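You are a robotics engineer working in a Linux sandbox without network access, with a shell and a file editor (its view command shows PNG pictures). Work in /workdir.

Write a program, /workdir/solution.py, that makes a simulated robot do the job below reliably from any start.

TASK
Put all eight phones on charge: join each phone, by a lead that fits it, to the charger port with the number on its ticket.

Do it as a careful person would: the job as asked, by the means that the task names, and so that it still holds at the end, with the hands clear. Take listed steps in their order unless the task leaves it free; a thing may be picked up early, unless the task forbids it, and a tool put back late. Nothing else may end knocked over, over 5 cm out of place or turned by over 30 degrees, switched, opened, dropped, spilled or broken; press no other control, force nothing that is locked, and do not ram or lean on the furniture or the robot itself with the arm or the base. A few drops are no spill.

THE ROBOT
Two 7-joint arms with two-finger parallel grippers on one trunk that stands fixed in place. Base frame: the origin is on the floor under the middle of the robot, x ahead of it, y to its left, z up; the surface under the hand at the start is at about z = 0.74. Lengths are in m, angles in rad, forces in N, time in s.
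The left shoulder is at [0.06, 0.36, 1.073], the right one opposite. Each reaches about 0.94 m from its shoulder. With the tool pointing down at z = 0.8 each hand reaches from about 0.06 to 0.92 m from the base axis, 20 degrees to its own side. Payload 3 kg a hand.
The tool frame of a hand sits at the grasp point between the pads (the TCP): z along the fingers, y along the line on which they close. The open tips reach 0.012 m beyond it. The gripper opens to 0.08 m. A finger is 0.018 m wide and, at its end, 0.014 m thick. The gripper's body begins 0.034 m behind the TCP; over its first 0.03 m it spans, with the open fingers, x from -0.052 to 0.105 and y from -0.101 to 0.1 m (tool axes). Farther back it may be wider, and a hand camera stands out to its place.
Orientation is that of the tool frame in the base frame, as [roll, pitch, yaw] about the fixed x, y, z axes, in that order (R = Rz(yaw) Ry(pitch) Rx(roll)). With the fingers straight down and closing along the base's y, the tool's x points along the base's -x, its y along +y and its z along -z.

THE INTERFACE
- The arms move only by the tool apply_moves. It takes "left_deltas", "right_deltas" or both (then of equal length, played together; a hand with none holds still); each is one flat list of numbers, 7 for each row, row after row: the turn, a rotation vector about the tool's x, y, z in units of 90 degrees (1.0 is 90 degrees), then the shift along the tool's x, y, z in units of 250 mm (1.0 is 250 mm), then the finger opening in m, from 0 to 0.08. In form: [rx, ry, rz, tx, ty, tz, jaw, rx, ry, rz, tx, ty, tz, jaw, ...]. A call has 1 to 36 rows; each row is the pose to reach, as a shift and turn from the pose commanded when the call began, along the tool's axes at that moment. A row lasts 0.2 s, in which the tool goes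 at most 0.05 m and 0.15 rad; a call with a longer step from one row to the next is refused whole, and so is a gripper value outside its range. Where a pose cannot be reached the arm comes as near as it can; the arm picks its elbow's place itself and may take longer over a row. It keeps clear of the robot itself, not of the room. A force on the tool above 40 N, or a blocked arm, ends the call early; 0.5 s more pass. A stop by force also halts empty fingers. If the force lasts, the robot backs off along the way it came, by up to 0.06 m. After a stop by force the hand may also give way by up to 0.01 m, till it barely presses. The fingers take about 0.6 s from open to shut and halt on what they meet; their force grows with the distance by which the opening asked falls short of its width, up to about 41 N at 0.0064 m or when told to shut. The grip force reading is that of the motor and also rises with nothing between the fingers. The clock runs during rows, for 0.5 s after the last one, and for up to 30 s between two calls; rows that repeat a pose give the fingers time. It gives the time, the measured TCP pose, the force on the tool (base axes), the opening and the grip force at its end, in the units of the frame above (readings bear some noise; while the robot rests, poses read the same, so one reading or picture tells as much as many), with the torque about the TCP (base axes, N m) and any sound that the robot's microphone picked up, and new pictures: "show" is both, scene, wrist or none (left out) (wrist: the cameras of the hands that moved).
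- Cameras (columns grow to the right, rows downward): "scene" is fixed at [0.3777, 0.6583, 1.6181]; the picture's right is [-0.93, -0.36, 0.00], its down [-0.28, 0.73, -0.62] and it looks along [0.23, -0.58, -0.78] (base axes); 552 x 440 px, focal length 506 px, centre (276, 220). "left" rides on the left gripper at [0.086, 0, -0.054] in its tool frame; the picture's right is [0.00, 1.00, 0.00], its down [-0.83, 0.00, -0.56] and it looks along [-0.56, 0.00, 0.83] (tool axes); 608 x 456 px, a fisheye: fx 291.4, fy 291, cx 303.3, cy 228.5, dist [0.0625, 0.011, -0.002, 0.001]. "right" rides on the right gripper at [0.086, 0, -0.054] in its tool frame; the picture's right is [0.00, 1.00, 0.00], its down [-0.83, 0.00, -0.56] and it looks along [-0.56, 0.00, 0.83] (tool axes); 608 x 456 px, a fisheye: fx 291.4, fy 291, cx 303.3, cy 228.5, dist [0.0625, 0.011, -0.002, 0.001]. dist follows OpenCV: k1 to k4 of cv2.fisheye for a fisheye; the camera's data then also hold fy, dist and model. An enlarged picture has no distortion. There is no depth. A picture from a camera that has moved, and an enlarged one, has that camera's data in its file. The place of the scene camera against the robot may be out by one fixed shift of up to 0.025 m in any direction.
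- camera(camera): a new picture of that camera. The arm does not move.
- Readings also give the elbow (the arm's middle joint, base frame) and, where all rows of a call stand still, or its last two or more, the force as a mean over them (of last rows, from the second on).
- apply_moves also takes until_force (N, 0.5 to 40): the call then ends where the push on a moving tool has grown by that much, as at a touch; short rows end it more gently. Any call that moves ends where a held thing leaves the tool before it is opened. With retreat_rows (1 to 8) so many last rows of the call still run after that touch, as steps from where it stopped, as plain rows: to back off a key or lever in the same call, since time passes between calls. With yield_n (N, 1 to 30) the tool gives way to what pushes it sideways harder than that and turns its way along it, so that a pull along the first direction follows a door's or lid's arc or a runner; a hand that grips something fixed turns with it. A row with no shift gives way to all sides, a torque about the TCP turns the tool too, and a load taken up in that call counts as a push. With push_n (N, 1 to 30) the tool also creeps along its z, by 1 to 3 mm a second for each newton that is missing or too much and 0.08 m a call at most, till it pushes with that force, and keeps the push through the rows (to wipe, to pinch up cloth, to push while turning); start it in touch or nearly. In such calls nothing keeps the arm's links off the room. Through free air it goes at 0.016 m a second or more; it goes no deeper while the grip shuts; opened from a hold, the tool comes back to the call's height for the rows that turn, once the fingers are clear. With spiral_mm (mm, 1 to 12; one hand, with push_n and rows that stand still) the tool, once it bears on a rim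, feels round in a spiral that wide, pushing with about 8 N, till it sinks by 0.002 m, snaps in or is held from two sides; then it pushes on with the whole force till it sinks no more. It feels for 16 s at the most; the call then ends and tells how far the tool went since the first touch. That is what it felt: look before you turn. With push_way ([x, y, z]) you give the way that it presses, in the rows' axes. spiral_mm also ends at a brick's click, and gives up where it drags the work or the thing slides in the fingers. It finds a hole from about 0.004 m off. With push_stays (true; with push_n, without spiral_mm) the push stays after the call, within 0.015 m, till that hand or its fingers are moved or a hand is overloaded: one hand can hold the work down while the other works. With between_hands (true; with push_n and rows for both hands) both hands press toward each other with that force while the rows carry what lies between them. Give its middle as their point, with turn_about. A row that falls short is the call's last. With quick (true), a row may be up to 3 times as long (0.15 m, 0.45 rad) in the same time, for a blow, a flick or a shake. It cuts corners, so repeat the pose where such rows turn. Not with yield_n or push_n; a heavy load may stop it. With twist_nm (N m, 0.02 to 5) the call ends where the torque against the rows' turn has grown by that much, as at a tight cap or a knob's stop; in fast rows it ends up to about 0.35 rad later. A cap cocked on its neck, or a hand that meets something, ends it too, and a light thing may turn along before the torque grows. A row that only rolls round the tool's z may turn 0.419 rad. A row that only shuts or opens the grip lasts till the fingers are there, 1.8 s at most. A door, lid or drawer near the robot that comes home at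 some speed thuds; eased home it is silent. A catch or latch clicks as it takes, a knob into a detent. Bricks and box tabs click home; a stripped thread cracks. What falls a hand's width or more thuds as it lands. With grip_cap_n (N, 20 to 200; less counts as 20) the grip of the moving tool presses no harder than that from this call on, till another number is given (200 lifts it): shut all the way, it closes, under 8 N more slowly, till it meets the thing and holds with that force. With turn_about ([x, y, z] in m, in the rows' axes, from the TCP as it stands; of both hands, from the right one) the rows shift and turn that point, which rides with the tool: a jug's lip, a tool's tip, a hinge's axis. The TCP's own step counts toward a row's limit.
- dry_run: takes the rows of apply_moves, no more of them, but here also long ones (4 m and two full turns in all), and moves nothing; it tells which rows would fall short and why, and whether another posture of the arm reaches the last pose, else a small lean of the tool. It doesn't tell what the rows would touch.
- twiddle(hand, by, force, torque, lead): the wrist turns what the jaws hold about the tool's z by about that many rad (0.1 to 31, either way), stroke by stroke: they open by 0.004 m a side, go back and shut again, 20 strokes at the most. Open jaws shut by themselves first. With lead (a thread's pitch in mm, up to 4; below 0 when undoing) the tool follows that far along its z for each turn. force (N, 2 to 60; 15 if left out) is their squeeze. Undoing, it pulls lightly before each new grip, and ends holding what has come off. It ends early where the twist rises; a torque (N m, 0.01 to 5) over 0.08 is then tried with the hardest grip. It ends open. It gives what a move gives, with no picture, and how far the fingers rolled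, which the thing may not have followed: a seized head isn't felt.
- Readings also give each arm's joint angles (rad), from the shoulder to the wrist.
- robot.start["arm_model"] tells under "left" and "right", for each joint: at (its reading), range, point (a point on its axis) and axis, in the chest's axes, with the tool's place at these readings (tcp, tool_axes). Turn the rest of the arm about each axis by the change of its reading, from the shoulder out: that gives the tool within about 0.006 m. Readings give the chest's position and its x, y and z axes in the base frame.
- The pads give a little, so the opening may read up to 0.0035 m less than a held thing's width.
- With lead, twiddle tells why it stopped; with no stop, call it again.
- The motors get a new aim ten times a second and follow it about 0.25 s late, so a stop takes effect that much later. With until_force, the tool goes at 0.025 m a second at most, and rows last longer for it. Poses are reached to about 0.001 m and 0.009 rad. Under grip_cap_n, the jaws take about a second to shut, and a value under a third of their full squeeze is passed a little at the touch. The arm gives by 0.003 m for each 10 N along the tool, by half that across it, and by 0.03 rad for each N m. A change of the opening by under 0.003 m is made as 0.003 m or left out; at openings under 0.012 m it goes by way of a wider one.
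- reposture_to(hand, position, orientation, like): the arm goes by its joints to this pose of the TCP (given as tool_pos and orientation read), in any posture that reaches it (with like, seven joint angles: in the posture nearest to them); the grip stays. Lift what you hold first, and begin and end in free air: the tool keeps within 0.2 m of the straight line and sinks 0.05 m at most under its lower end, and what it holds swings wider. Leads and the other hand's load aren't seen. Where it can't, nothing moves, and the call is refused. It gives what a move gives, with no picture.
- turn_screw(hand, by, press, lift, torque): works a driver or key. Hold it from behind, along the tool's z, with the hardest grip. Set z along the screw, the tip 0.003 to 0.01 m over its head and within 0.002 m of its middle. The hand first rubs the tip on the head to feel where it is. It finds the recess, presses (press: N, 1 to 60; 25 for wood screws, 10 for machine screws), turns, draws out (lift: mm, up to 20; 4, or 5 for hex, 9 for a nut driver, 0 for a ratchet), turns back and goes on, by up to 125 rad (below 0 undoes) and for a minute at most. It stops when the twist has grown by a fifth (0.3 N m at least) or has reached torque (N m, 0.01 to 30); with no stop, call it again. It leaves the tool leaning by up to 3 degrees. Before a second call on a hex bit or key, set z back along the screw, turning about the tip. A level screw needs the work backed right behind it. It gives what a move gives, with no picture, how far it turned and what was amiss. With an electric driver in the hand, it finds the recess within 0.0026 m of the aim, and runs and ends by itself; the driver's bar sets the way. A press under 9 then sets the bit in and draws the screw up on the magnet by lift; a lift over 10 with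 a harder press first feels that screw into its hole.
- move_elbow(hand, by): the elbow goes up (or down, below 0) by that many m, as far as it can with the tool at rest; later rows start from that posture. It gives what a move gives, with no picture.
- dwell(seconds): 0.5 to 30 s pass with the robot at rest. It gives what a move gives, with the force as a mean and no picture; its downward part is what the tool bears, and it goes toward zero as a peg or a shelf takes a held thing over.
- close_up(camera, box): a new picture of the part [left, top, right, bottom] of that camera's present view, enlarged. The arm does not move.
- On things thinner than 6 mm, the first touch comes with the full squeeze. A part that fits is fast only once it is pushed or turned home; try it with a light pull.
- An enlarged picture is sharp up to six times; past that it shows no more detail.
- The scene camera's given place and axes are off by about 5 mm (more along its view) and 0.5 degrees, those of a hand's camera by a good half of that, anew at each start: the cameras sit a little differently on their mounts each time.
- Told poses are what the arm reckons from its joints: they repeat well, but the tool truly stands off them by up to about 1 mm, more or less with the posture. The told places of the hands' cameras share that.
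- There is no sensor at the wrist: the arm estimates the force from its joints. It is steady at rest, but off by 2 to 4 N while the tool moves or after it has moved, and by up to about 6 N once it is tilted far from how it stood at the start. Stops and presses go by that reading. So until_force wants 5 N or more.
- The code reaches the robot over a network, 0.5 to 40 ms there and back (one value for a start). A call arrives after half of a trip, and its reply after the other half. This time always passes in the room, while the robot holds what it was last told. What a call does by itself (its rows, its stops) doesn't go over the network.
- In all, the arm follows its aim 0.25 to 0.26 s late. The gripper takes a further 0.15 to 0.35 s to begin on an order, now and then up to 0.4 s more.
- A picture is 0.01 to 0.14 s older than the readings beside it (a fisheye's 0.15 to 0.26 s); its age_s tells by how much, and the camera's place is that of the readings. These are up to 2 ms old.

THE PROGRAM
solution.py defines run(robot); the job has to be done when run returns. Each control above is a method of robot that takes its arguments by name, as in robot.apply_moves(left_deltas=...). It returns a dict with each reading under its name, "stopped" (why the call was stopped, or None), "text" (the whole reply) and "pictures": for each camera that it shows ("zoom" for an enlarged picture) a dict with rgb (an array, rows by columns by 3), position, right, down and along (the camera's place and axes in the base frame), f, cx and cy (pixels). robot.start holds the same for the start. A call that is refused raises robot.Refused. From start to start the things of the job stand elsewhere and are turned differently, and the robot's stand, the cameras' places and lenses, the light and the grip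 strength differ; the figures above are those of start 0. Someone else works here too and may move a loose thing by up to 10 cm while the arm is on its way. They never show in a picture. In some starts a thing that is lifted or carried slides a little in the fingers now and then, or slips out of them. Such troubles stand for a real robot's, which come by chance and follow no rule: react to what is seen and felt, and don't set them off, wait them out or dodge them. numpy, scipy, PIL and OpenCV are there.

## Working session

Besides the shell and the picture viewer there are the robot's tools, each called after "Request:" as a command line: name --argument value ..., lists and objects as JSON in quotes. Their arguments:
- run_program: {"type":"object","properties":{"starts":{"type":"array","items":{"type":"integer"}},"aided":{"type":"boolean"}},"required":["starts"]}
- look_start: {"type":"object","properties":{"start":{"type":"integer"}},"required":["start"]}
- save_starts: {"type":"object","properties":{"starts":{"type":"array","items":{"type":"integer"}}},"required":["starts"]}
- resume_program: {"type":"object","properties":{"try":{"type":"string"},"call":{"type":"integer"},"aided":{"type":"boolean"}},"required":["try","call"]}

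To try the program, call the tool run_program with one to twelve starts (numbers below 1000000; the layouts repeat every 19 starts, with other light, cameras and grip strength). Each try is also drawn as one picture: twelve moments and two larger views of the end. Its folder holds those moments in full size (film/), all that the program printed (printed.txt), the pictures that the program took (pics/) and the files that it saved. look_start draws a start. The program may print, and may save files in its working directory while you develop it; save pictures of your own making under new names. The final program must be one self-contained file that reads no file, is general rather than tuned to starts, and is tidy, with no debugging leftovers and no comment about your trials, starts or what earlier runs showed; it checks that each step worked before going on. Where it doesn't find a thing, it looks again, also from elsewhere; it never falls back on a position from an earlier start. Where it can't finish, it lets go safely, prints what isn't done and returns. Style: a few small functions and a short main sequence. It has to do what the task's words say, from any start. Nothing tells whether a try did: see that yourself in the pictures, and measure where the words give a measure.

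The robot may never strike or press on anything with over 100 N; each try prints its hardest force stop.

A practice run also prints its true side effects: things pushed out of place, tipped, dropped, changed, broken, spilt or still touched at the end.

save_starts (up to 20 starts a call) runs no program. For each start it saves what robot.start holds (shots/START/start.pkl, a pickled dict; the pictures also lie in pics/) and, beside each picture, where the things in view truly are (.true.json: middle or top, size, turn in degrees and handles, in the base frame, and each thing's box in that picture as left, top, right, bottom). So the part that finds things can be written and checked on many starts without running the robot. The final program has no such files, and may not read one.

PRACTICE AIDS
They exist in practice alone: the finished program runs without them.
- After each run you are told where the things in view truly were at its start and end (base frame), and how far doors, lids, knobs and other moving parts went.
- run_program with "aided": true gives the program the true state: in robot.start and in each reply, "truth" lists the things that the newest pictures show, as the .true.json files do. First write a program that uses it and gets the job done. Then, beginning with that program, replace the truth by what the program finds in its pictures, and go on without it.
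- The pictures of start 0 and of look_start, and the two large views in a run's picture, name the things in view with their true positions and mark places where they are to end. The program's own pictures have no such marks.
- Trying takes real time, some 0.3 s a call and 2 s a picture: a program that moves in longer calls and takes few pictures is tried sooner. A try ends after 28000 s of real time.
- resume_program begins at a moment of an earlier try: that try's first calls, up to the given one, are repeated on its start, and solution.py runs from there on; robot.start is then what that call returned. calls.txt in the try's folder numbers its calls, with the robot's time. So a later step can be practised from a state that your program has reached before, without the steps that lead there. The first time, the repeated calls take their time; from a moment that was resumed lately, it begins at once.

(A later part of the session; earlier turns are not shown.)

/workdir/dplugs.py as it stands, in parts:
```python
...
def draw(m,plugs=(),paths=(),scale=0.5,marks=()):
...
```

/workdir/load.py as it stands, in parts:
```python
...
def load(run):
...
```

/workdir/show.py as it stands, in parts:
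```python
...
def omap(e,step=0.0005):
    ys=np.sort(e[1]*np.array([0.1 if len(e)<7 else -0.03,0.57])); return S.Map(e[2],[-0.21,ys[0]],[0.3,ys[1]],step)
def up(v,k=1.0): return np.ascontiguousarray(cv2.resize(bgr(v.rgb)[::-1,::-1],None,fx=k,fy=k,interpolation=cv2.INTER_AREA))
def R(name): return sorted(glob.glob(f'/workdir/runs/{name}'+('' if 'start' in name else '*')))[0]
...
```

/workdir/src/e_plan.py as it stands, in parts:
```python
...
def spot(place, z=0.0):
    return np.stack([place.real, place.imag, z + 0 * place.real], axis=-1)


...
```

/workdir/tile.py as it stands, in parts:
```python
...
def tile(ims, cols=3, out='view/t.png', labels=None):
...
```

```bash
cd /workdir; cat src/g_job.py src/dev_log.py src/dev_main.py; cat mk.sh show.py load.py; ls runs
```

```text
# ---------------------------------------------------------------- the job

STEPS = 24      # the most looks and moves spent on one side


class Phone:
    """A phone, the ports for the two ends of its lead, and the plugs that sit in them."""

    def __init__(self, number, kind, port):
        self.number, self.kinds = int(number), ('A', kind)
        self.ports, self.plugs = (CHARGER_PORTS[number - 1], port), [None, None]


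def find_phones(arm, numbers):
    """The phones on this arm's side, in the order that keeps finished leads away from open ports."""
    phones = []
    slots = [4, 0, 1, 5] if arm.side > 0 else [7, 3, 2, 6]
    arm.go(SLOTS[slots[0]] + [-0.05, 0, 0.15], tool_axes())
    for slot in slots:
        arm.go(SLOTS[slot] + [-0.05, 0, 0.06], tool_axes(), rest=2)
        view = arm.look(SLOTS[slot] + 0.006 * UP, 0.03)
        finds = {name: find_port(view, SLOTS[slot] + height * UP, name) for name, height in PORT_HEIGHTS.items()}
        name = max(finds, key=lambda name: finds[name][1])
        note('phone', view, slot); print('phone', numbers[slot], name, finds[name][0], [round(float(f[1]), 2) for f in finds.values()])  # dev
        phones.append(Phone(numbers[slot], name, finds[name][0]))
    return phones


def check_ports(arm, phones):
    """Look at the ports that ought to hold a plug, and strike off the plugs of those that stand empty."""
    arm.jaw = 0.08
    rise(arm, 0.18)
    arm.move(np.array([-0.02, arm.side * 0.08, 0.2]), tool_axes(0, 0.2), rest=2)
    for phone, end in product(phones, (0, 1)):
        view = arm.look(phone.ports[end], 0.025)
        seen, score = find_port(view, phone.ports[end], phone.kinds[end])
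        note('check', view, phone.ports[end], phone.kinds[end], bool(phone.plugs[end])); print('check', phone.number, end, bool(phone.plugs[end]), round(score, 2), seen - phone.ports[end])  # dev


def survey(arm, phones, former):
    """Look at the table and make out the leads on it."""
    scene, anchors = look_down(arm), []
    for phone in phones:
        for plug in filter(None, [] if all(phone.plugs) else phone.plugs):
            anchors.append(Plug(plug.kind, *scene.low + scene.cells(plug.port - [BODY, 0, 0]) * scene.step, 0))
            anchors[-1].phone, anchors[-1].port, anchors[-1].score = phone, plug.port, 20
    table = Table(scene, arm.side, anchors, former)
    note('over', arm.side, arm.views, table.plugs, table.leads, anchors, former)  # dev
    print('leads', [(''.join('-' if not p else p.kind.name[0] + '!' * p.on_edge + '*' * bool(p.phone) for p in l.plugs), round(next(c for o in scene.offers for c, _, m in o if m is l) + 8 * sum(p.score for p in l.plugs if p))) for l in table.leads], len(table.plugs))  # dev
    return table


def choose(table, phones):
    """The lead to work on, its end to plug in next, and the phone it is for: begun leads first, then those on top."""
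    waiting, choices = [phone for phone in phones if not any(phone.plugs)], []
    for lead, burden in zip(table.leads, burdens(table.scene, table.leads)):
        anchor = next((plug for plug in lead.plugs if plug and plug.phone), None)
        fitting = [phone for phone in waiting if phone.kinds[1] == ('C', 'round')[lead.shade]]
        if anchor:
            choices.append((-9, lead, 1 - anchor.end, anchor.phone))
        elif fitting and all(lead.plugs):
            choices.append((3 * burden + (not table.can_grip(lead.plugs[1])) + 0.7 * waiting.index(fitting[0]), lead, 1, fitting[0]))
        elif fitting:
            choices.append((3 * burden + 0.5, lead, lead.plugs.index(None), fitting[0]))
    print('choices', [round(float(c[0]), 1) for c in choices])  # dev
    if not choices:
        raise Failed('no lead for the remaining phones is in sight')
    return min(choices, key=lambda choice: choice[0])[1:]


def advance(arm, table, lead, end, phone):
    """Plug in this end of a lead, or else lay it out so that this can be done."""
    plug = lead.plugs[end]
    if plug is None:
        return fetch_back(arm, table, lead, 1 - end)
    if table.can_grip(plug):
        try:
            plug_in(arm, table, lead, end, phone.ports[end])
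            plug.phone, plug.port, phone.plugs[end] = phone, phone.ports[end], plug
            print('== in', phone.number, end, round(arm.reply['time']))  # dev
            return
        except Fumbled as failure:
            print('  ??', failure)  # dev
            let_go(arm)
    drag(arm, table, lead, end)


def charge_side(arm, phones):
    """Connect these phones, looking at the table anew before each step."""
    leads = []
    check_ports(arm, phones)  # dev
    for _ in range(STEPS):
        table = survey(arm, phones, leads)
        leads = table.leads
        try:
            advance(arm, table, *choose(table, phones))
        except Failed as failure:
            print(f'{failure}; looking again')
            let_go(arm)
        if arm.heard('pop') or all(all(phone.plugs) for phone in phones):
            check_ports(arm, phones)
        if all(all(phone.plugs) for phone in phones):
            break
    rackview(arm)  # dev


def run(robot):
    arms = [Arm(robot, 'left'), Arm(robot, 'right')]
    locate_rack(arms)
    numbers = calibrate(arms)
    save_state(arms)  # dev
    for arm in arms:
        phones = find_phones(arm, numbers)
        charge_side(arm, phones)
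        park(arm)
        undone = [phone.number for phone in phones if not all(phone.plugs)]
        if undone:
            print(f'Not on charge: tickets {undone}')

# ================= development only
import pickle, json, time, copy
np.set_printoptions(precision=4, suppress=True, linewidth=170)
LOG = []
_zooms = [0]
_vinit = View.__init__
def _vi(self, picture, arm):
    _vinit(self, picture, arm); self.index = _zooms[0]; _zooms[0] += 1
View.__init__ = _vi
View.__getstate__ = lambda self: {k: v for k, v in self.__dict__.items() if k != 'rgb'}
def note(tag, *data):
    LOG.append((tag,) + tuple(copy.deepcopy(d) if isinstance(d, (list, Plug)) and not (isinstance(d, list) and d and isinstance(d[0], View)) else d for d in data))
    with open('out.txt', 'a') as f: f.write('#%d ' % (len(LOG) - 1) if tag in ('over', 'port') else '')
def dump():
    class P(pickle.Pickler):
        def persistent_id(self, o):
            if isinstance(o, View): return ('view', {k: v for k, v in o.__dict__.items() if k != 'rgb'})
            if isinstance(o, Kind): return ('kind', KINDS.index(o))
            if isinstance(o, Lead): return ('lead', tuple(o))
            if isinstance(o, Phone): return ('phone', o.number)
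            if type(o).__module__ == View.__module__ and hasattr(o, '__dict__') and not isinstance(o, type):
                return ('obj', type(o).__name__, {k: v for k, v in o.__dict__.items() if k not in ('robot', 'lens', 'reply')})
    with open('log.pkl', 'wb') as f: P(f).dump(LOG)
Kind.__deepcopy__ = lambda self, memo: self
_out = []
def print(*a):
    _out.append(' '.join(str(x) for x in a))
    with open('out.txt', 'a') as f: f.write(_out[-1] + '\n')
def save_state(arms, extra=None):
    pickle.dump(([(a.origin, a.frame, a.mount_error, a.mount_pos, a.mount_axes, {k: v for k, v in a.lens.items()}) for a in arms], extra), open('state.pkl', 'wb'))
def load_state(robot, run):
    st, extra = pickle.load(open('/workdir/runs/%s/state.pkl' % run, 'rb')); arms = []
    for name, (o, f, e, mp, ma, lens) in zip(('left', 'right'), st):
        a = Arm.__new__(Arm); a.robot, a.name, a.side = robot, name, 1 if name == 'left' else -1
        a.reply, a.lens, a.mount_error, a.mount_pos, a.mount_axes = robot.start, lens, e, mp, ma
        a.sounds = []; a.use_frame(o, f); a.jaw = round(a.width, 3); arms.append(a)
    return arms, extra
def rackview(arm):
    arm.shift([-0.03, 0, max(0.22 - arm.pos[2], 0)])
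    arm.move(np.array([0.12, arm.side * 0.1, 0.36]), tool_axes(0, -0.25), rest=2)
    note('rackview', arm.look([[x, arm.side * y, z] for x, z in ((-0.14, 0), (0.23, 0.14)) for y in (-0.06, 0.25)]))
_play = Arm.play
def _p(self, rows, **o):
    r = _play(self, rows, **o); _calls[0] += 1
    hs = [l for l in r['text'].splitlines() if l.startswith('heard') and 'snap' not in l]
    if hs or (r['stopped'] and not o): print('  !!', round(r['time'], 1), self.name, self.pos, r['stopped'], hs)
    return r
_calls = [0]
Arm.play = _p
_run = run
def run(robot):
    try: _run(robot)
    finally: dump()
cd /workdir; cat src/[a-h]_*.py src/dev_log.py src/dev_main.py $1 > solution.py; python -c "import solution"
from dplugs import *
import sys
S.note=lambda *a:None
def omap(e,step=0.0005):
    ys=np.sort(e[1]*np.array([0.1 if len(e)<7 else -0.03,0.57])); return S.Map(e[2],[-0.21,ys[0]],[0.3,ys[1]],step)
def up(v,k=1.0): return np.ascontiguousarray(cv2.resize(bgr(v.rgb)[::-1,::-1],None,fx=k,fy=k,interpolation=cv2.INTER_AREA))
def R(name): return sorted(glob.glob(f'/workdir/runs/{name}'+('' if 'start' in name else '*')))[0]
if __name__=='__main__':
    L=load(R(sys.argv[1])); tags=sys.argv[2].split(','); ims=[]; lab=[]
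    k=float(sys.argv[4]) if len(sys.argv)>4 else 0.7
    lo,hi=(map(int,sys.argv[5].split(':')) if len(sys.argv)>5 else (0,9999))
    for n,e in enumerate(L):
        if e[0] not in tags or not lo<=n<hi: continue
        if e[0]=='over':
            d=next((x for x in L[n+1:n+3] if x[0] in ('drag','over')),None); d=d if d and d[0]=='drag' else None
            ims.append(draw(omap(e),e[3],[getattr(l,'path',l) for l in e[4]]+([S.spot(np.array([d[1],d[3]]))] if d else []),scale=0.6*k,marks=[S.spot(d[1])] if d else []))
        else: ims.append(up(e[1],k))
        lab.append(n)
    tile(ims,int(sys.argv[3]),labels=lab)
import pickle, glob, cv2, numpy as np, types, os
from tile import tile
np.set_printoptions(precision=4, suppress=True, linewidth=170)
S = types.ModuleType('S')
for f in sorted(glob.glob('/workdir/src/[a-h]_*.py')):
    exec(compile(open(f).read(), f, 'exec'), S.__dict__)
S.note=lambda *a:None
class LazyView(S.View):
    def __init__(self): pass
    def __getattr__(self, k):
        if k == 'rgb':
            self.rgb = np.ascontiguousarray(cv2.imread(self.path)[:, :, ::-1]); return self.rgb
        raise AttributeError(k)
def load(run):
    run = glob.glob(run)[0] if not os.path.isdir(run) else run
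    zs = sorted(glob.glob(run + '/pics/*_zoom.png'), key=lambda f: int(os.path.basename(f).split('_')[0]))
    class U(pickle.Unpickler):
        def persistent_load(self, pid):
            if pid[0] == 'view':
                v = LazyView(); v.__dict__.update(pid[1]); v.path = zs[v.index] if v.index < len(zs) else None; return v
            if pid[0] == 'lead': return S.Lead(*pid[1])
            if pid[0] == 'phone': return pid[1]
            if pid[0] == 'kind': return S.KINDS[pid[1]]
            o = object.__new__(getattr(S, pid[1])); o.__dict__.update(pid[2]); return o
    return U(open(run + '/log.pkl', 'rb')).load()
def bgr(a): return np.ascontiguousarray(np.clip(a, 0, 255).astype(np.uint8)[..., ::-1])
def survey(i): return load(glob.glob(f'/workdir/runs/00[678]_start{i}')[0])
002_start0
003_start0
004_start0
005_start0
006_start1
006_start11
007_start0
007_start2
007_start3
007_start4
007_start5
007_start6
007_start7
007_start8
007_start9
008_start10
008_start12
008_start13
008_start14
008_start15
008_start16
008_start17
008_start18
009_start0
010_start0
011_start0
012_start14
012_start2
013_start0
014_start0
015_start19
015_start20
015_start21
015_start22
016_start19
```

```bash
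cd /workdir; grep -nE '==|!!|\?\?|looking again|Not on|leads|drag plan|push' runs/015_start19/out.txt | sed -n 1,200p | cut -c1-170 | tail -90
```

```text
138:push True [ 0.0118 -0.0003  0.0008] [-3.8006 -0.3943  0.2   ] ['heard: thud, thud']
139:the round plug did not snap in; looking again
140:#87 leads [('Ar', 6)] 2
146:push False [ 0.0127 -0.0003  0.0004] [-9.5951  3.3143  3.6   ] ['heard: thud, thud']
147:push True [0.0126 0.     0.0005] [-4.4966  2.3067  2.8   ] ['heard: thud, thud']
148:the round plug did not snap in; looking again
149:#92 leads [('Ar', 6)] 2
155:push False [ 0.0116 -0.0007  0.0002] [-11.9963   2.5179   4.4   ] ['heard: thud, thud']
156:push True [ 0.0116 -0.0004  0.0003] [-4.4969  2.1067  2.6   ] ['heard: thud, thud']
157:the round plug did not snap in; looking again
158:#97 leads [('Ar', 5)] 2
164:push False [ 0.0161 -0.0002  0.0004] [ 0.0978 -1.5001 -0.2   ] ['heard: thud, thud']
165:push False [ 0.016  -0.0005  0.0005] [ 0.0976 -1.6001 -0.1   ] ['heard: thud, thud']
166:the round plug did not snap in; looking again
167:#102 leads [('Ar', 6)] 2
173:push False [ 0.0117  0.0005 -0.0001] [-16.4928   4.8246   4.8   ] ['heard: thud, thud']
174:push True [ 0.0116  0.0005 -0.0001] [-5.      0.0075  1.3   ] ['heard: thud, thud']
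175:the round plug did not snap in; looking again
176:#107 leads [('Ar', 8)] 2
182:push False [ 0.0112 -0.0004  0.0003] [-15.6962   2.5234   3.4   ] ['heard: thud, thud']
183:push False [ 0.0112 -0.0004  0.0002] [-26.494    4.0396   6.6   ] ['heard: thud, thud']
184:the round plug did not snap in; looking again
185:#112 leads [('Ar', 9)] 2
187:drag plan 1.2 [ 0.096+0.j    -0.054+0.379j -0.104+0.j    -0.13 +0.32j   0.226+0.j   ]
189:#114 leads [('Ar', 20)] 2
191:drag plan 10.7 [ 0.056+0.j    -0.083+0.321j  0.316+0.j    -0.07 +0.26j   0.944+0.j   ]
193:  !! 856.7 left [-0.104   0.4762  0.3592] None ['heard: thud']
194:Not on charge: tickets [2]
207:#129 leads [('AC', 6), ('AC', 4), ('AC', 3), ('Ar', 18)] 8
213:push False [ 0.0073  0.0006 -0.    ] [-20.9037  -2.4688   5.2   ] ['heard: snap']
214:== in 5 1 899
215:#134 leads [('AC', 2), ('AC', -4), ('A!C*', 17), ('Ar', 14)] 7
217:drag plan 7.3 [ 0.106+0.j     0.117-0.338j -0.792+0.j     0.01 -0.38j  -0.253+0.j   ]
219:#136 leads [('AC', 7), ('AC', -4), ('A!C*', 17), ('Ar', 15)] 7
221:drag plan 22.0 [ 0.056+0.j     0.062-0.366j -0.831+0.j     0.11 -0.32j  -1.699+0.j   ]
223:#138 leads [('AC*', 24), ('AC', 2), ('AC', -2), ('Ar', 16)] 7
225:drag plan 21.3 [ 0.056+0.j     0.125-0.302j -0.899+0.j     0.03 -0.34j  -0.141+0.j   ]
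227:#140 leads [('AC', 1), ('AC*', 20), ('AC', -4), ('Ar', 15)] 7
233:push True [0.0088 0.0005 0.    ] [-0.1991  0.6003 -0.1   ] ['heard: snap']
234:== in 5 0 1005
235:#145 leads [('AC', 1), ('AC', -4), ('Ar', 12)] 6
237:drag plan 21.8 [ 0.206+0.j    -0.01 -0.208j  1.147+0.j    -0.09 -0.48j   2.047+0.j   ]
239:#147 leads [('AC', 9), ('AC', 7), ('Ar', 21)] 6
241:drag plan 1.6 [ 0.046+0.j    0.022-0.41j  1.016+0.j   -0.01 -0.46j  1.078+0.j  ]
243:#149 leads [('AC', 0), ('AC', 11), ('Ar', 15)] 6
249:push True [0.0067 0.0007 0.0004] [-0.2013 -0.8997  0.6   ] ['heard: snap']
250:== in 8 1 1085
251:#154 leads [('AC', -2), ('A!C*', 16), ('Ar', 10)] 5
253:drag plan 6.4 [ 0.126+0.j    -0.1  -0.233j -0.165+0.j    -0.13 -0.26j   0.016+0.j   ]
255:#156 leads [('AC', -2), ('AC*', 24), ('Ar', 25)] 5
261:push True [ 0.0034  0.0005 -0.0004] [-4.5012 -0.7933  1.4   ] []
262:push True [ 0.0034  0.0005 -0.0005] [-0.6006 -0.3991  0.8   ] []
263:the A plug did not snap in; looking again
264:#161 leads [('AC', -2), ('A!C*', 12), ('Ar', 8)] 5
266:drag plan 1.5 [ 0.046+0.j     0.051-0.322j -0.848+0.j     0.05 -0.28j  -1.329+0.j   ]
268:#163 leads [('AC', -2), ('A!C*', 12), ('Ar', 8)] 5
270:drag plan 1.6 [ 0.046+0.j     0.053-0.312j -1.212+0.j     0.03 -0.28j  -1.188+0.j   ]
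272:#165 leads [('AC', -1), ('A!C*', 10), ('Ar', 9)] 5
274:drag plan 1.8 [0.056+0.j    0.046-0.311j 1.565+0.j    0.07 -0.26j  1.195+0.j   ]
276:#167 leads [('AC', -2), ('A!C*', 9), ('Ar', 12)] 5
278:drag plan 1.5 [ 0.046+0.j    0.108-0.29j -0.804+0.j    0.07 -0.32j -0.157+0.j  ]
280:#169 leads [('AC', -2), ('A!C*', 8), ('Ar', 12)] 5
282:drag plan 1.7 [ 0.046+0.j     0.091-0.315j -0.854+0.j     0.05 -0.32j  -0.488+0.j   ]
284:the fingers did not close on the cable alone; looking again
285:#171 leads [('AC', -2), ('A!C*', 0), ('Ar', 12)] 5
287:drag plan 2.0 [ 0.046+0.j     0.09 -0.316j -0.824+0.j     0.05 -0.32j  -0.474+0.j   ]
289:the fingers did not close on the cable alone; looking again
290:#173 leads [('AC', -2), ('A!C*', 11), ('Ar', 13)] 5
292:drag plan 1.7 [ 0.046+0.j     0.064-0.313j -0.913+0.j     0.03 -0.3j   -0.805+0.j   ]
294:the fingers did not close on the cable alone; looking again
295:#175 leads [('AC', -1), ('A!C*', 13), ('Ar', 13)] 5
297:drag plan 1.8 [ 0.056+0.j     0.042-0.305j -1.206+0.j     0.05 -0.26j  -1.637+0.j   ]
299:the fingers did not close on the cable alone; looking again
300:  !! 1319.3 right [ 0.1103 -0.3348  0.3892] None ['heard: thud']
301:#177 leads [('AC', 2), ('AC*', 16), ('Ar', 9)] 5
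303:drag plan 3.1 [ 0.246+0.j    -0.091-0.281j -1.242+0.j    -0.09 -0.2j   -1.503+0.j   ]
305:the fingers did not close on the cable alone; looking again
306:#179 leads [('AC', 1), ('A!C*', 7), ('Ar', 9)] 5
308:drag plan 1.8 [ 0.046+0.j     0.118-0.345j -0.684+0.j     0.09 -0.3j   -0.657+0.j   ]
310:the fingers did not close on the cable alone; looking again
311:  !! 1353.8 right [ 0.1096 -0.3358  0.3909] None ['heard: thud']
312:#181 leads [('AC', 0), ('A!C*', 15), ('Ar', 9)] 5
314:drag plan 4.6 [0.116+0.j   0.079-0.29j 1.042+0.j   0.09 -0.38j 1.403+0.j  ]
316:#183 leads [('AC', 0), ('A!C*', 15), ('Ar', 9)] 5
318:drag plan 3.9 [0.106+0.j    0.005-0.396j 0.918+0.j    0.01 -0.24j  0.018+0.j   ]
320:#185 leads [('AC', 3), ('A!C*', 18), ('Ar', 7)] 5
322:drag plan 13.7 [ 0.096+0.j     0.024-0.341j -0.654+0.j     0.09 -0.4j   -0.753+0.j   ]
324:#187 leads [('AC', 8), ('A!C*', 21), ('Ar', 8)] 5
326:drag plan 3.8 [ 0.106+0.j     0.049-0.366j -0.652+0.j     0.03 -0.28j  -1.137+0.j   ]
328:Not on charge: tickets [8, 6, 7]
```

```bash
cd /workdir; python show.py 015_start19 over,close,hand,port,stuck 5 0.55 150:175
```

```text
(no output)
```

View /workdir/view/t.png

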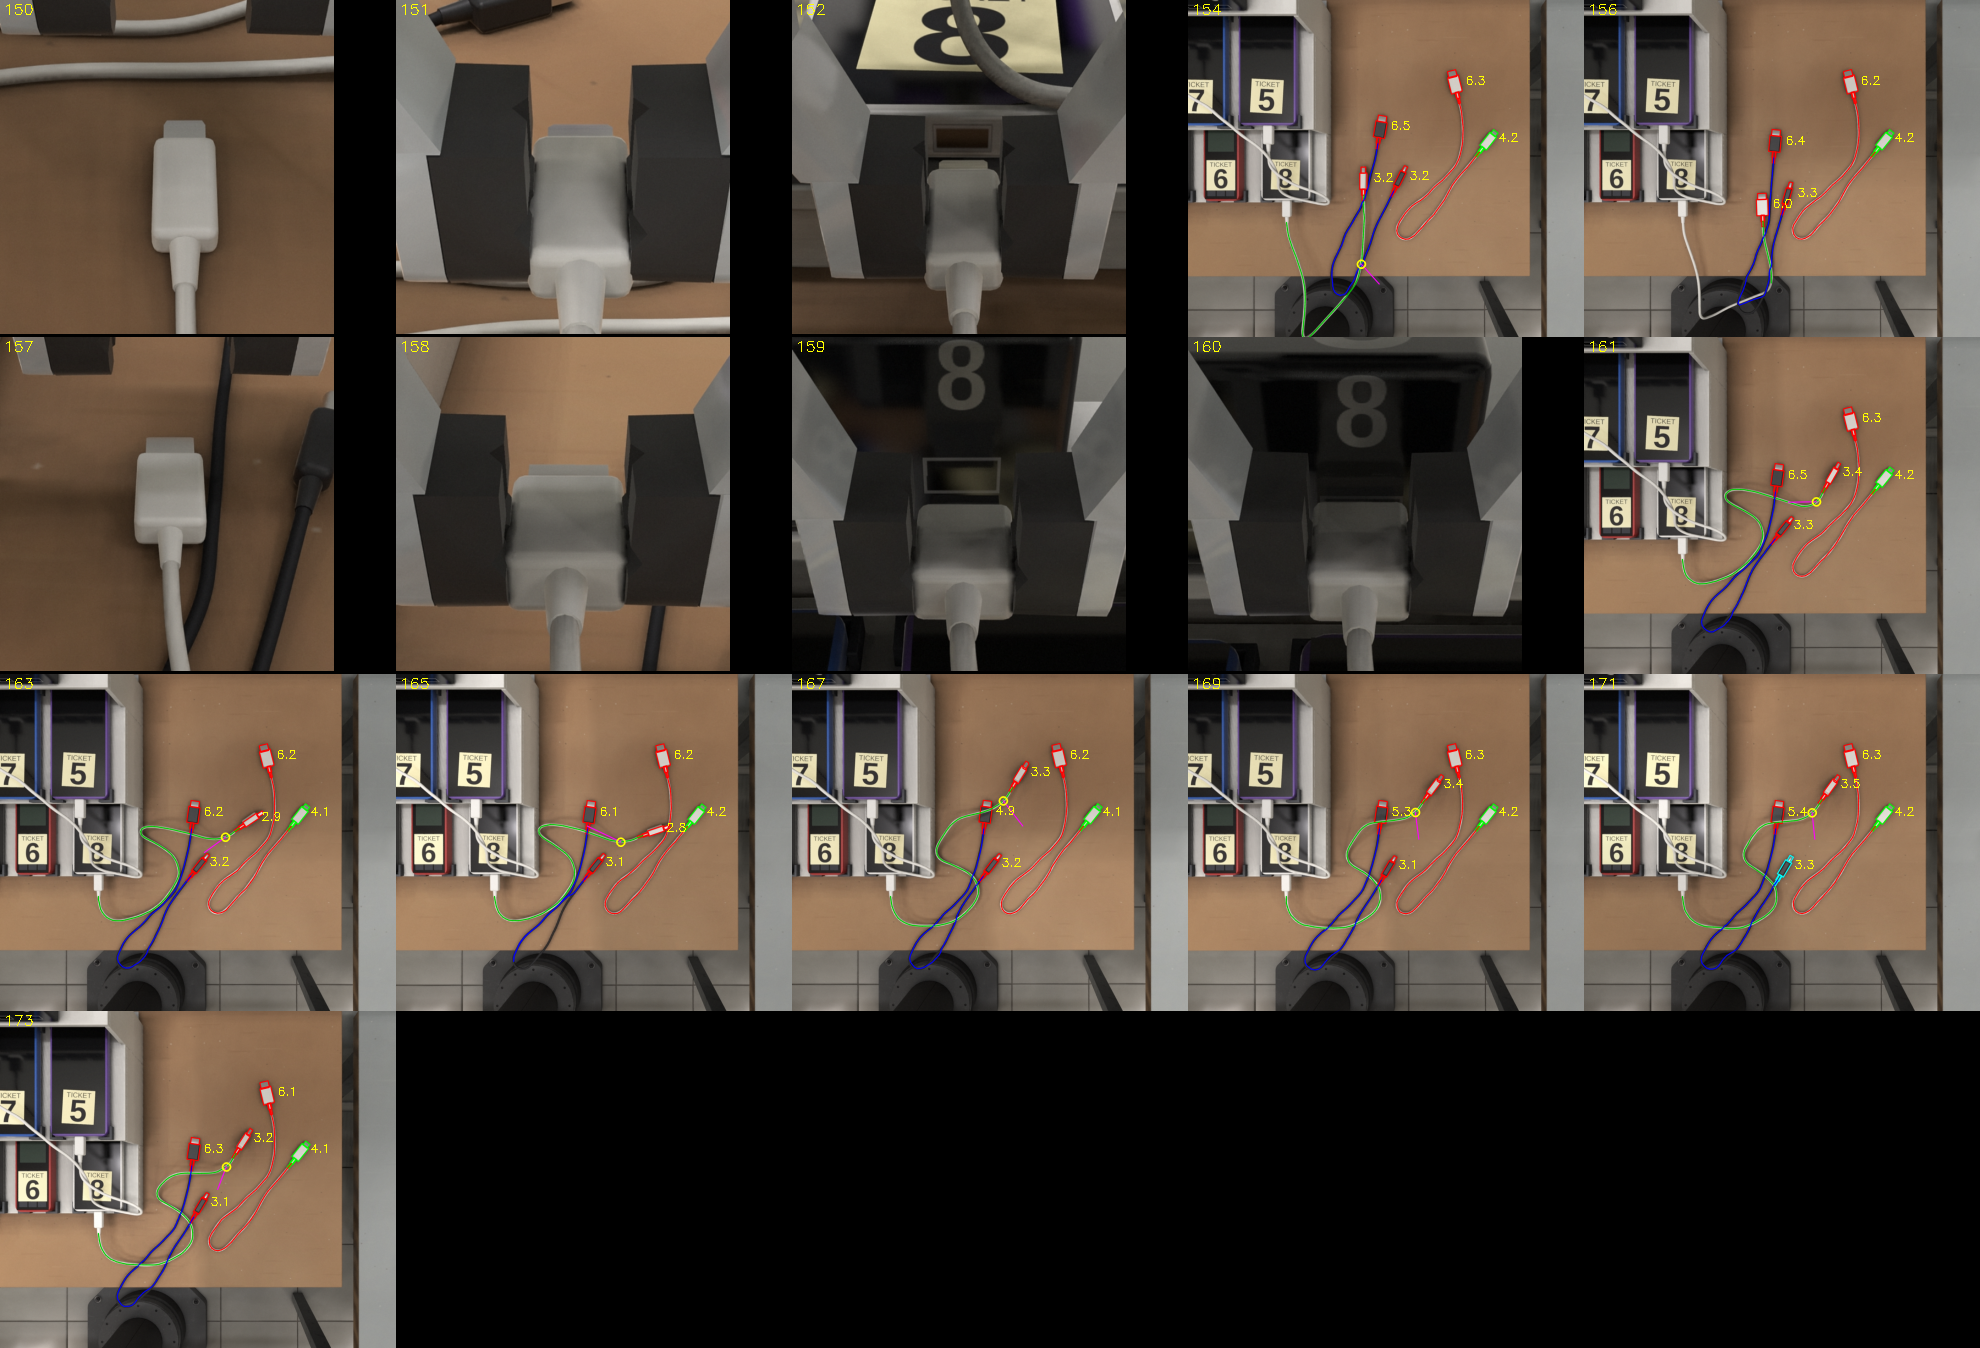

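```bash
cd /workdir; for s in 20 21 22; do echo "--- $s"; grep -E '==|!!|\?\?|looking again|Not on|leads' runs/015_start$s/out.txt | cut -c1-130 | awk '{k=$0; sub(/^#[0-9]+ /,"",k); gsub(/-?[0-9.]+/,"",k); if (c[k]++<3 || $1=="==") print}' | head -48; done
```

```text
--- 20
#12 leads [('AC', 5), ('AC', 10), ('AC', 5), ('Ar', 11)] 8
== in 2 1 89
#17 leads [('AC', -1), ('AC', 3), ('AC', -1), ('Ar*', 26)] 7
#19 leads [('AC', -3), ('AC', 1), ('AC', -3), ('Ar*', 16)] 7
== in 2 0 149
#24 leads [('AC', -4), ('AC', 1), ('AC', -3)] 6
== in 4 1 179
#29 leads [('AC*', 18), ('AC', 4), ('AC', -1)] 5
== in 4 0 210
#34 leads [('AC', 2), ('AC', -3)] 4
#36 leads [('AC', 12), ('AC', 6)] 4
#38 leads [('AC', 8), ('AC', 10)] 4
== in 3 1 284
#43 leads [('AC', 5), ('AC*', 4)] 4
#45 leads [('AC', 20), ('AC*', 22)] 4
== in 3 0 338
#50 leads [('AC', 19)] 2
== in 1 1 368
#55 leads [('AC*', 13)] 1
== in 1 0 398
#81 leads [('AC', 6), ('AC', 6), ('AC', 7), ('Ar', 11)] 8
== in 5 1 448
#86 leads [('AC*', 7), ('AC', -1), ('AC', -1), ('Ar', 9)] 7
a cable offers no place to grip and pull it; looking again
#87 leads [('AC*', 8), ('AC', -2), ('AC', -1), ('Ar', 8)] 7
a cable offers no place to grip and pull it; looking again
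#88 leads [('AC*', 7), ('AC', -1), ('AC', -1), ('Ar', 8)] 7
a cable offers no place to grip and pull it; looking again
Not on charge: tickets [5, 8, 6, 7]
--- 21
#12 leads [('AC', 7), ('AC', 7), ('AC', 8), ('Ar', 9)] 8
the round plug did not snap in; looking again
#17 leads [('AC', 2), ('AC', 1), ('AC', 1), ('Ar', 9)] 8
the round plug did not snap in; looking again
#22 leads [('AC', 2), ('AC', 1), ('AC', 1), ('Ar', 5)] 8
the left hand did not get to [-0.03  0.42  0.06]: out of reach; looking again
the round plug did not snap in; looking again
#49 leads [('AC', 0), ('AC', 5), ('AC', 1), ('A-', 20)] 7
the left hand did not get to [-0.035  0.387  0.06 ]: out of reach; looking again
the plug is no longer where it was seen; looking again
the plug is no longer where it was seen; looking again
the plug is no longer where it was seen; looking again
Not on charge: tickets [4, 3, 1, 2]
== in 5 1 704
#101 leads [('AC', -3), ('AC*', 12), ('AC', -4), ('Ar', 0)] 7
#103 leads [('AC', -3), ('AC*', 26), ('AC', 5), ('Ar', 9)] 7
the fingers did not close on the cable alone; looking again
#105 leads [('AC', -3), ('AC', -3), ('AC*', 18), ('Ar', 1)] 7
#107 leads [('AC', -3), ('AC*', 19), ('AC', -3), ('Ar', 1)] 7
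#109 leads [('AC', -3), ('AC', -3), ('AC*', 26), ('Ar', 3)] 7
#111 leads [('AC', -3), ('AC', -3), ('AC*', 26), ('Ar', 1)] 7
the fingers did not close on the cable alone; looking again
the fingers did not close on the cable alone; looking again
a cable offers no place to grip and pull it; looking again
a cable offers no place to grip and pull it; looking again
a cable offers no place to grip and pull it; looking again
#133 leads [('AC*', 29), ('AC', -4), ('AC', -3), ('Ar', -2)] 7
== in 5 0 1068
#138 leads [('AC', -3), ('AC', -4), ('Ar', -3)] 6
== in 8 1 1098
#143 leads [('AC*', 15), ('AC', -2), ('Ar', -1)] 5
== in 8 0 1129
#148 leads [('AC', -4), ('Ar', -2)] 4
== in 7 1 1159
#153 leads [('A!C*', 26), ('Ar', 14)] 3
Not on charge: tickets [6, 7]
--- 22
#12 leads [('AC', 13), ('AC', 8), ('AC', 5), ('Ar', 14)] 8
== in 4 1 87
#17 leads [('AC*', 5), ('AC', 2), ('AC', -1), ('Ar', 6)] 7
== in 4 0 120
#22 leads [('AC', 0), ('AC', -3), ('Ar', 6)] 6
== in 3 1 151
#27 leads [('AC*', 12), ('AC', -1), ('Ar', 6)] 5
#29 leads [('AC*', 18), ('AC', -1), ('Ar', 6)] 5
== in 3 0 210
#34 leads [('AC', -3), ('Ar', 6)] 4
== in 2 1 241
#39 leads [('AC', -1), ('Ar*', 29)] 3
== in 2 0 272
#44 leads [('AC', -4)] 2
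#46 leads [('A!-', 24), ('A!-', 24), ('AC', 26), ('A!-', 25), ('A!-', 40), ('A!-', 37), ('A!-', 40), ('A!-', 40), ('A!-', 40), ('A
a cable offers no place to grip it; looking again
#47 leads [('A!-', 25), ('A-', 23), ('AC', 17), ('A!-', 40), ('A!-', 36), ('A!-', 40), ('A!-', 40), ('A!-', 40), ('A!-', 40)] 10
the left hand did not get to [-0.018  0.272  0.16 ]: out of reach; looking again
#48 leads [('A!-', 25), ('A!-', 21), ('AC', 39), ('A!-', 40), ('A!-', 37), ('A!-', 40), ('A!-', 40), ('A!-', 40), ('A!-', 40), ('A
the left hand did not get to [-0.018  0.272  0.16 ]: out of reach; looking again
#49 leads [('A!-', 24), ('AC', 39), ('A-', 20), ('A!-', 40), ('A!-', 40), ('A!-', 40), ('A!-', 38), ('A!-', 40), ('A!-', 40), ('A!
the left hand did not get to [-0.018  0.272  0.16 ]: out of reach; looking again
#50 leads [('A!-', 25), ('A-', 21), ('-C', 20), ('A!-', 40), ('A!-', 40), ('A!-', 40), ('A!-', 40), ('A!-', 40), ('A!-', 40), ('A!
a cable offers no place to grip it; looking again
#51 leads [('A!-', 25), ('A!-', 21), ('-C', 19), ('A!-', 40), ('A!-', 40), ('A!-', 40), ('A!-', 40), ('A!-', 40), ('A!-', 40), ('A
a cable offers no place to grip it; looking again
#52 leads [('A!-', 25), ('A!-', 21), ('-C!', 21), ('A!-', 20), ('-C', 20), ('A!-', 40), ('A!-', 40), ('A!-', 40), ('A!-', 40), ('A
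#53 leads [('A!-', 25), ('A!-', 21), ('AC', 50), ('A!-', 23), ('A-', 21), ('A!-', 40), ('A!-', 40), ('A!-', 40), ('A!-', 40), ('A!
#54 leads [('A!-', 24), ('A!-', 24), ('A!-', 21), ('A-', 31), ('-C', 20), ('A-', 23), ('-C', 24), ('A!-', 40), ('A!-', 40), ('A!-'
#55 leads [('A!-', 24), ('AC', 31), ('A-', 22), ('A!-', 23), ('-C!', 22), ('A!-', 40), ('A!-', 40), ('A!-', 40), ('A!-', 40), ('A!
#56 leads [('A!-', 23), ('A!-', 25), ('A!C', 34), ('A-', 25), ('A!-', 28), ('A!-', 32), ('A!-', 34), ('A!-', 36), ('A!-', 40), ('A
#57 leads [('A!-', 23), ('A-', 24), ('A!-', 33), ('AC', 11), ('A!-', 40), ('A!-', 30), ('A!-', 30), ('A!-', 32), ('A!-', 32), ('A!
```

```bash
cd /workdir; cat > dv.py <<'E'
from show import *
# dv.py run:idx,idx ... -> tiles
ims=[];lab=[]
k=float(sys.argv[1]); cols=int(sys.argv[2])
for a in sys.argv[3:]:
    r,ix=a.split(':'); L=load(R(r))
    for n in map(int,ix.split(',')):
        e=L[n]
        if e[0]=='over':
            d=next((x for x in L[n+1:n+3] if x[0] in ('drag','over')),None); d=d if d and d[0]=='drag' else None
            ims.append(draw(omap(e),e[3],[getattr(l,'path',l) for l in e[4]]+([S.spot(np.array([d[1],d[3]]))] if d else []),scale=0.6*k,marks=[S.spot(d[1])] if d else []))
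        else: ims.append(up(e[1],k))
        lab.append(f'{r[-2:]}:{n}')
tile(ims,cols,labels=lab)
E
python dv.py 0.7 4 015_start20:81,86 015_start21:101,103,111,133,153 015_start22:44,46
```

```text
Traceback (most recent call last):
  File "/workdir/dv.py", line 6, in <module>
    r,ix=a.split(':'); L=load(R(r))
                         ~~~~^^^^^^
  File "/workdir/load.py", line 25, in load
    return U(open(run + '/log.pkl', 'rb')).load()
             ~~~~^^^^^^^^^^^^^^^^^^^^^^^^
FileNotFoundError: [Errno 2] No such file or directory: '/workdir/runs/015_start22/log.pkl'
```

View /workdir/view/t.png

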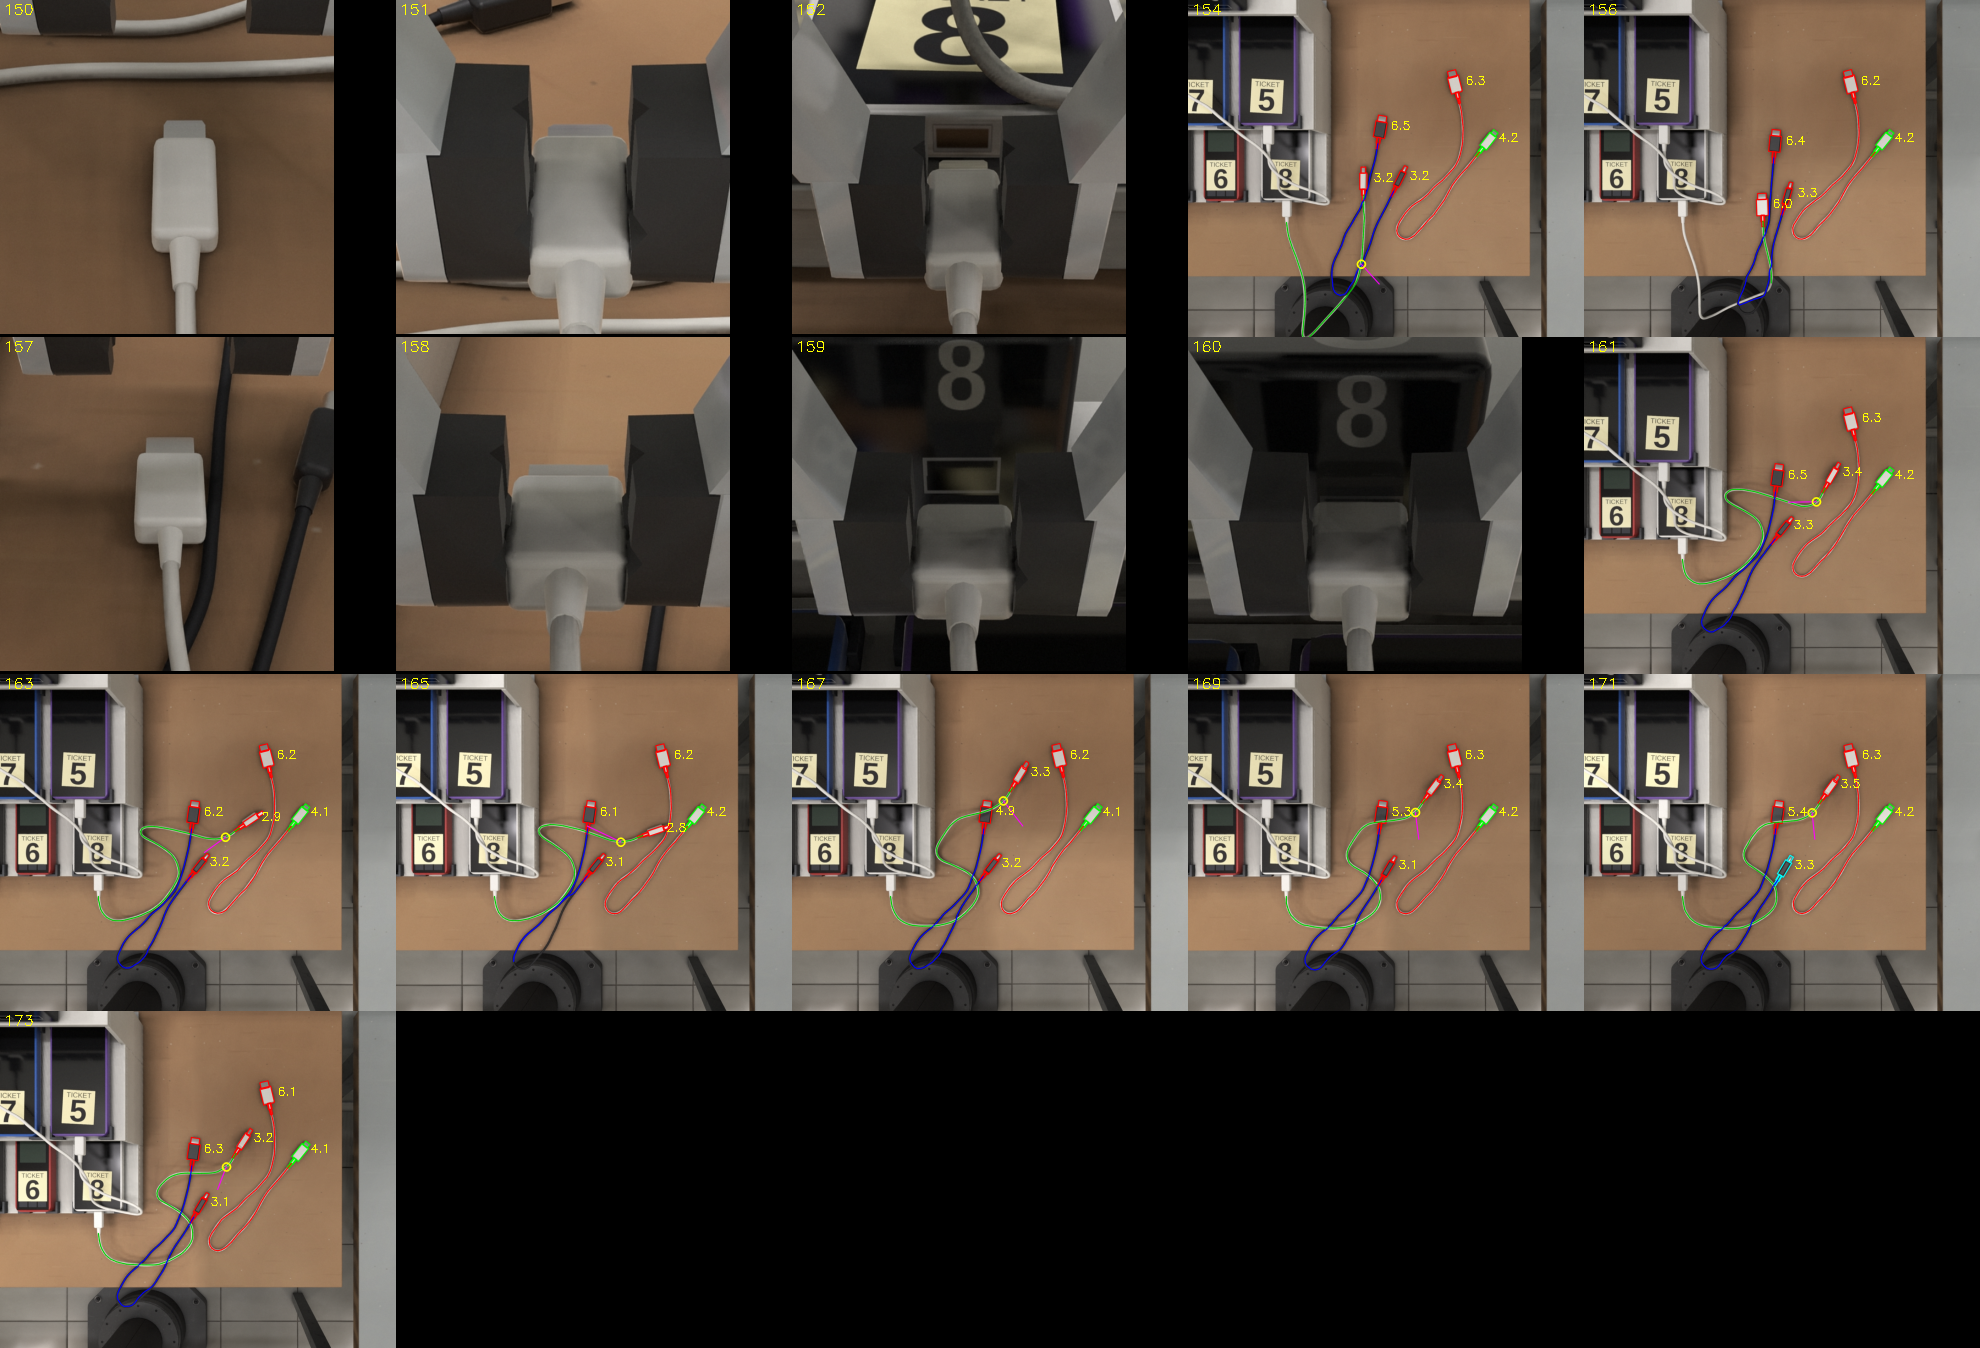

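```bash
cd /workdir; python dv.py 0.7 4 015_start20:81,86 015_start21:101,103,111,133,153; cp view/t.png view/a.png; ls runs/015_start22 runs/015_start22/pics | head -20; ls runs/015_start22/pics | wc -l; sed -n '/^#44/,/^#47/p' runs/015_start22/out.txt | cut -c1-150
```

```text
runs/015_start22:
out.txt
pics
printed.txt
solution.py
state.pkl

runs/015_start22/pics:
000_left.json
000_left.png
000_right.json
000_right.png
000_scene.json
000_scene.png
003_zoom.json
003_zoom.png
006_zoom.json
006_zoom.png
008_zoom.json
008_zoom.png
264
#44 leads [('AC', -4)] 2
choices [1.0]
drag plan 2.1 [ 0.226+0.j    -0.07 +0.279j  0.249+0.j    -0.15 +0.4j   -0.029+0.j   ]
cable 0.0127 0.0015
#46 leads [('A!-', 24), ('A!-', 24), ('AC', 26), ('A!-', 25), ('A!-', 40), ('A!-', 37), ('A!-', 40), ('A!-', 40), ('A!-', 40), ('A!-', 40)] 11
choices [0.5, 0.5, 6.0, 0.5]
a cable offers no place to grip it; looking again
#47 leads [('A!-', 25), ('A-', 23), ('AC', 17), ('A!-', 40), ('A!-', 36), ('A!-', 40), ('A!-', 40), ('A!-', 40), ('A!-', 40)] 10
```

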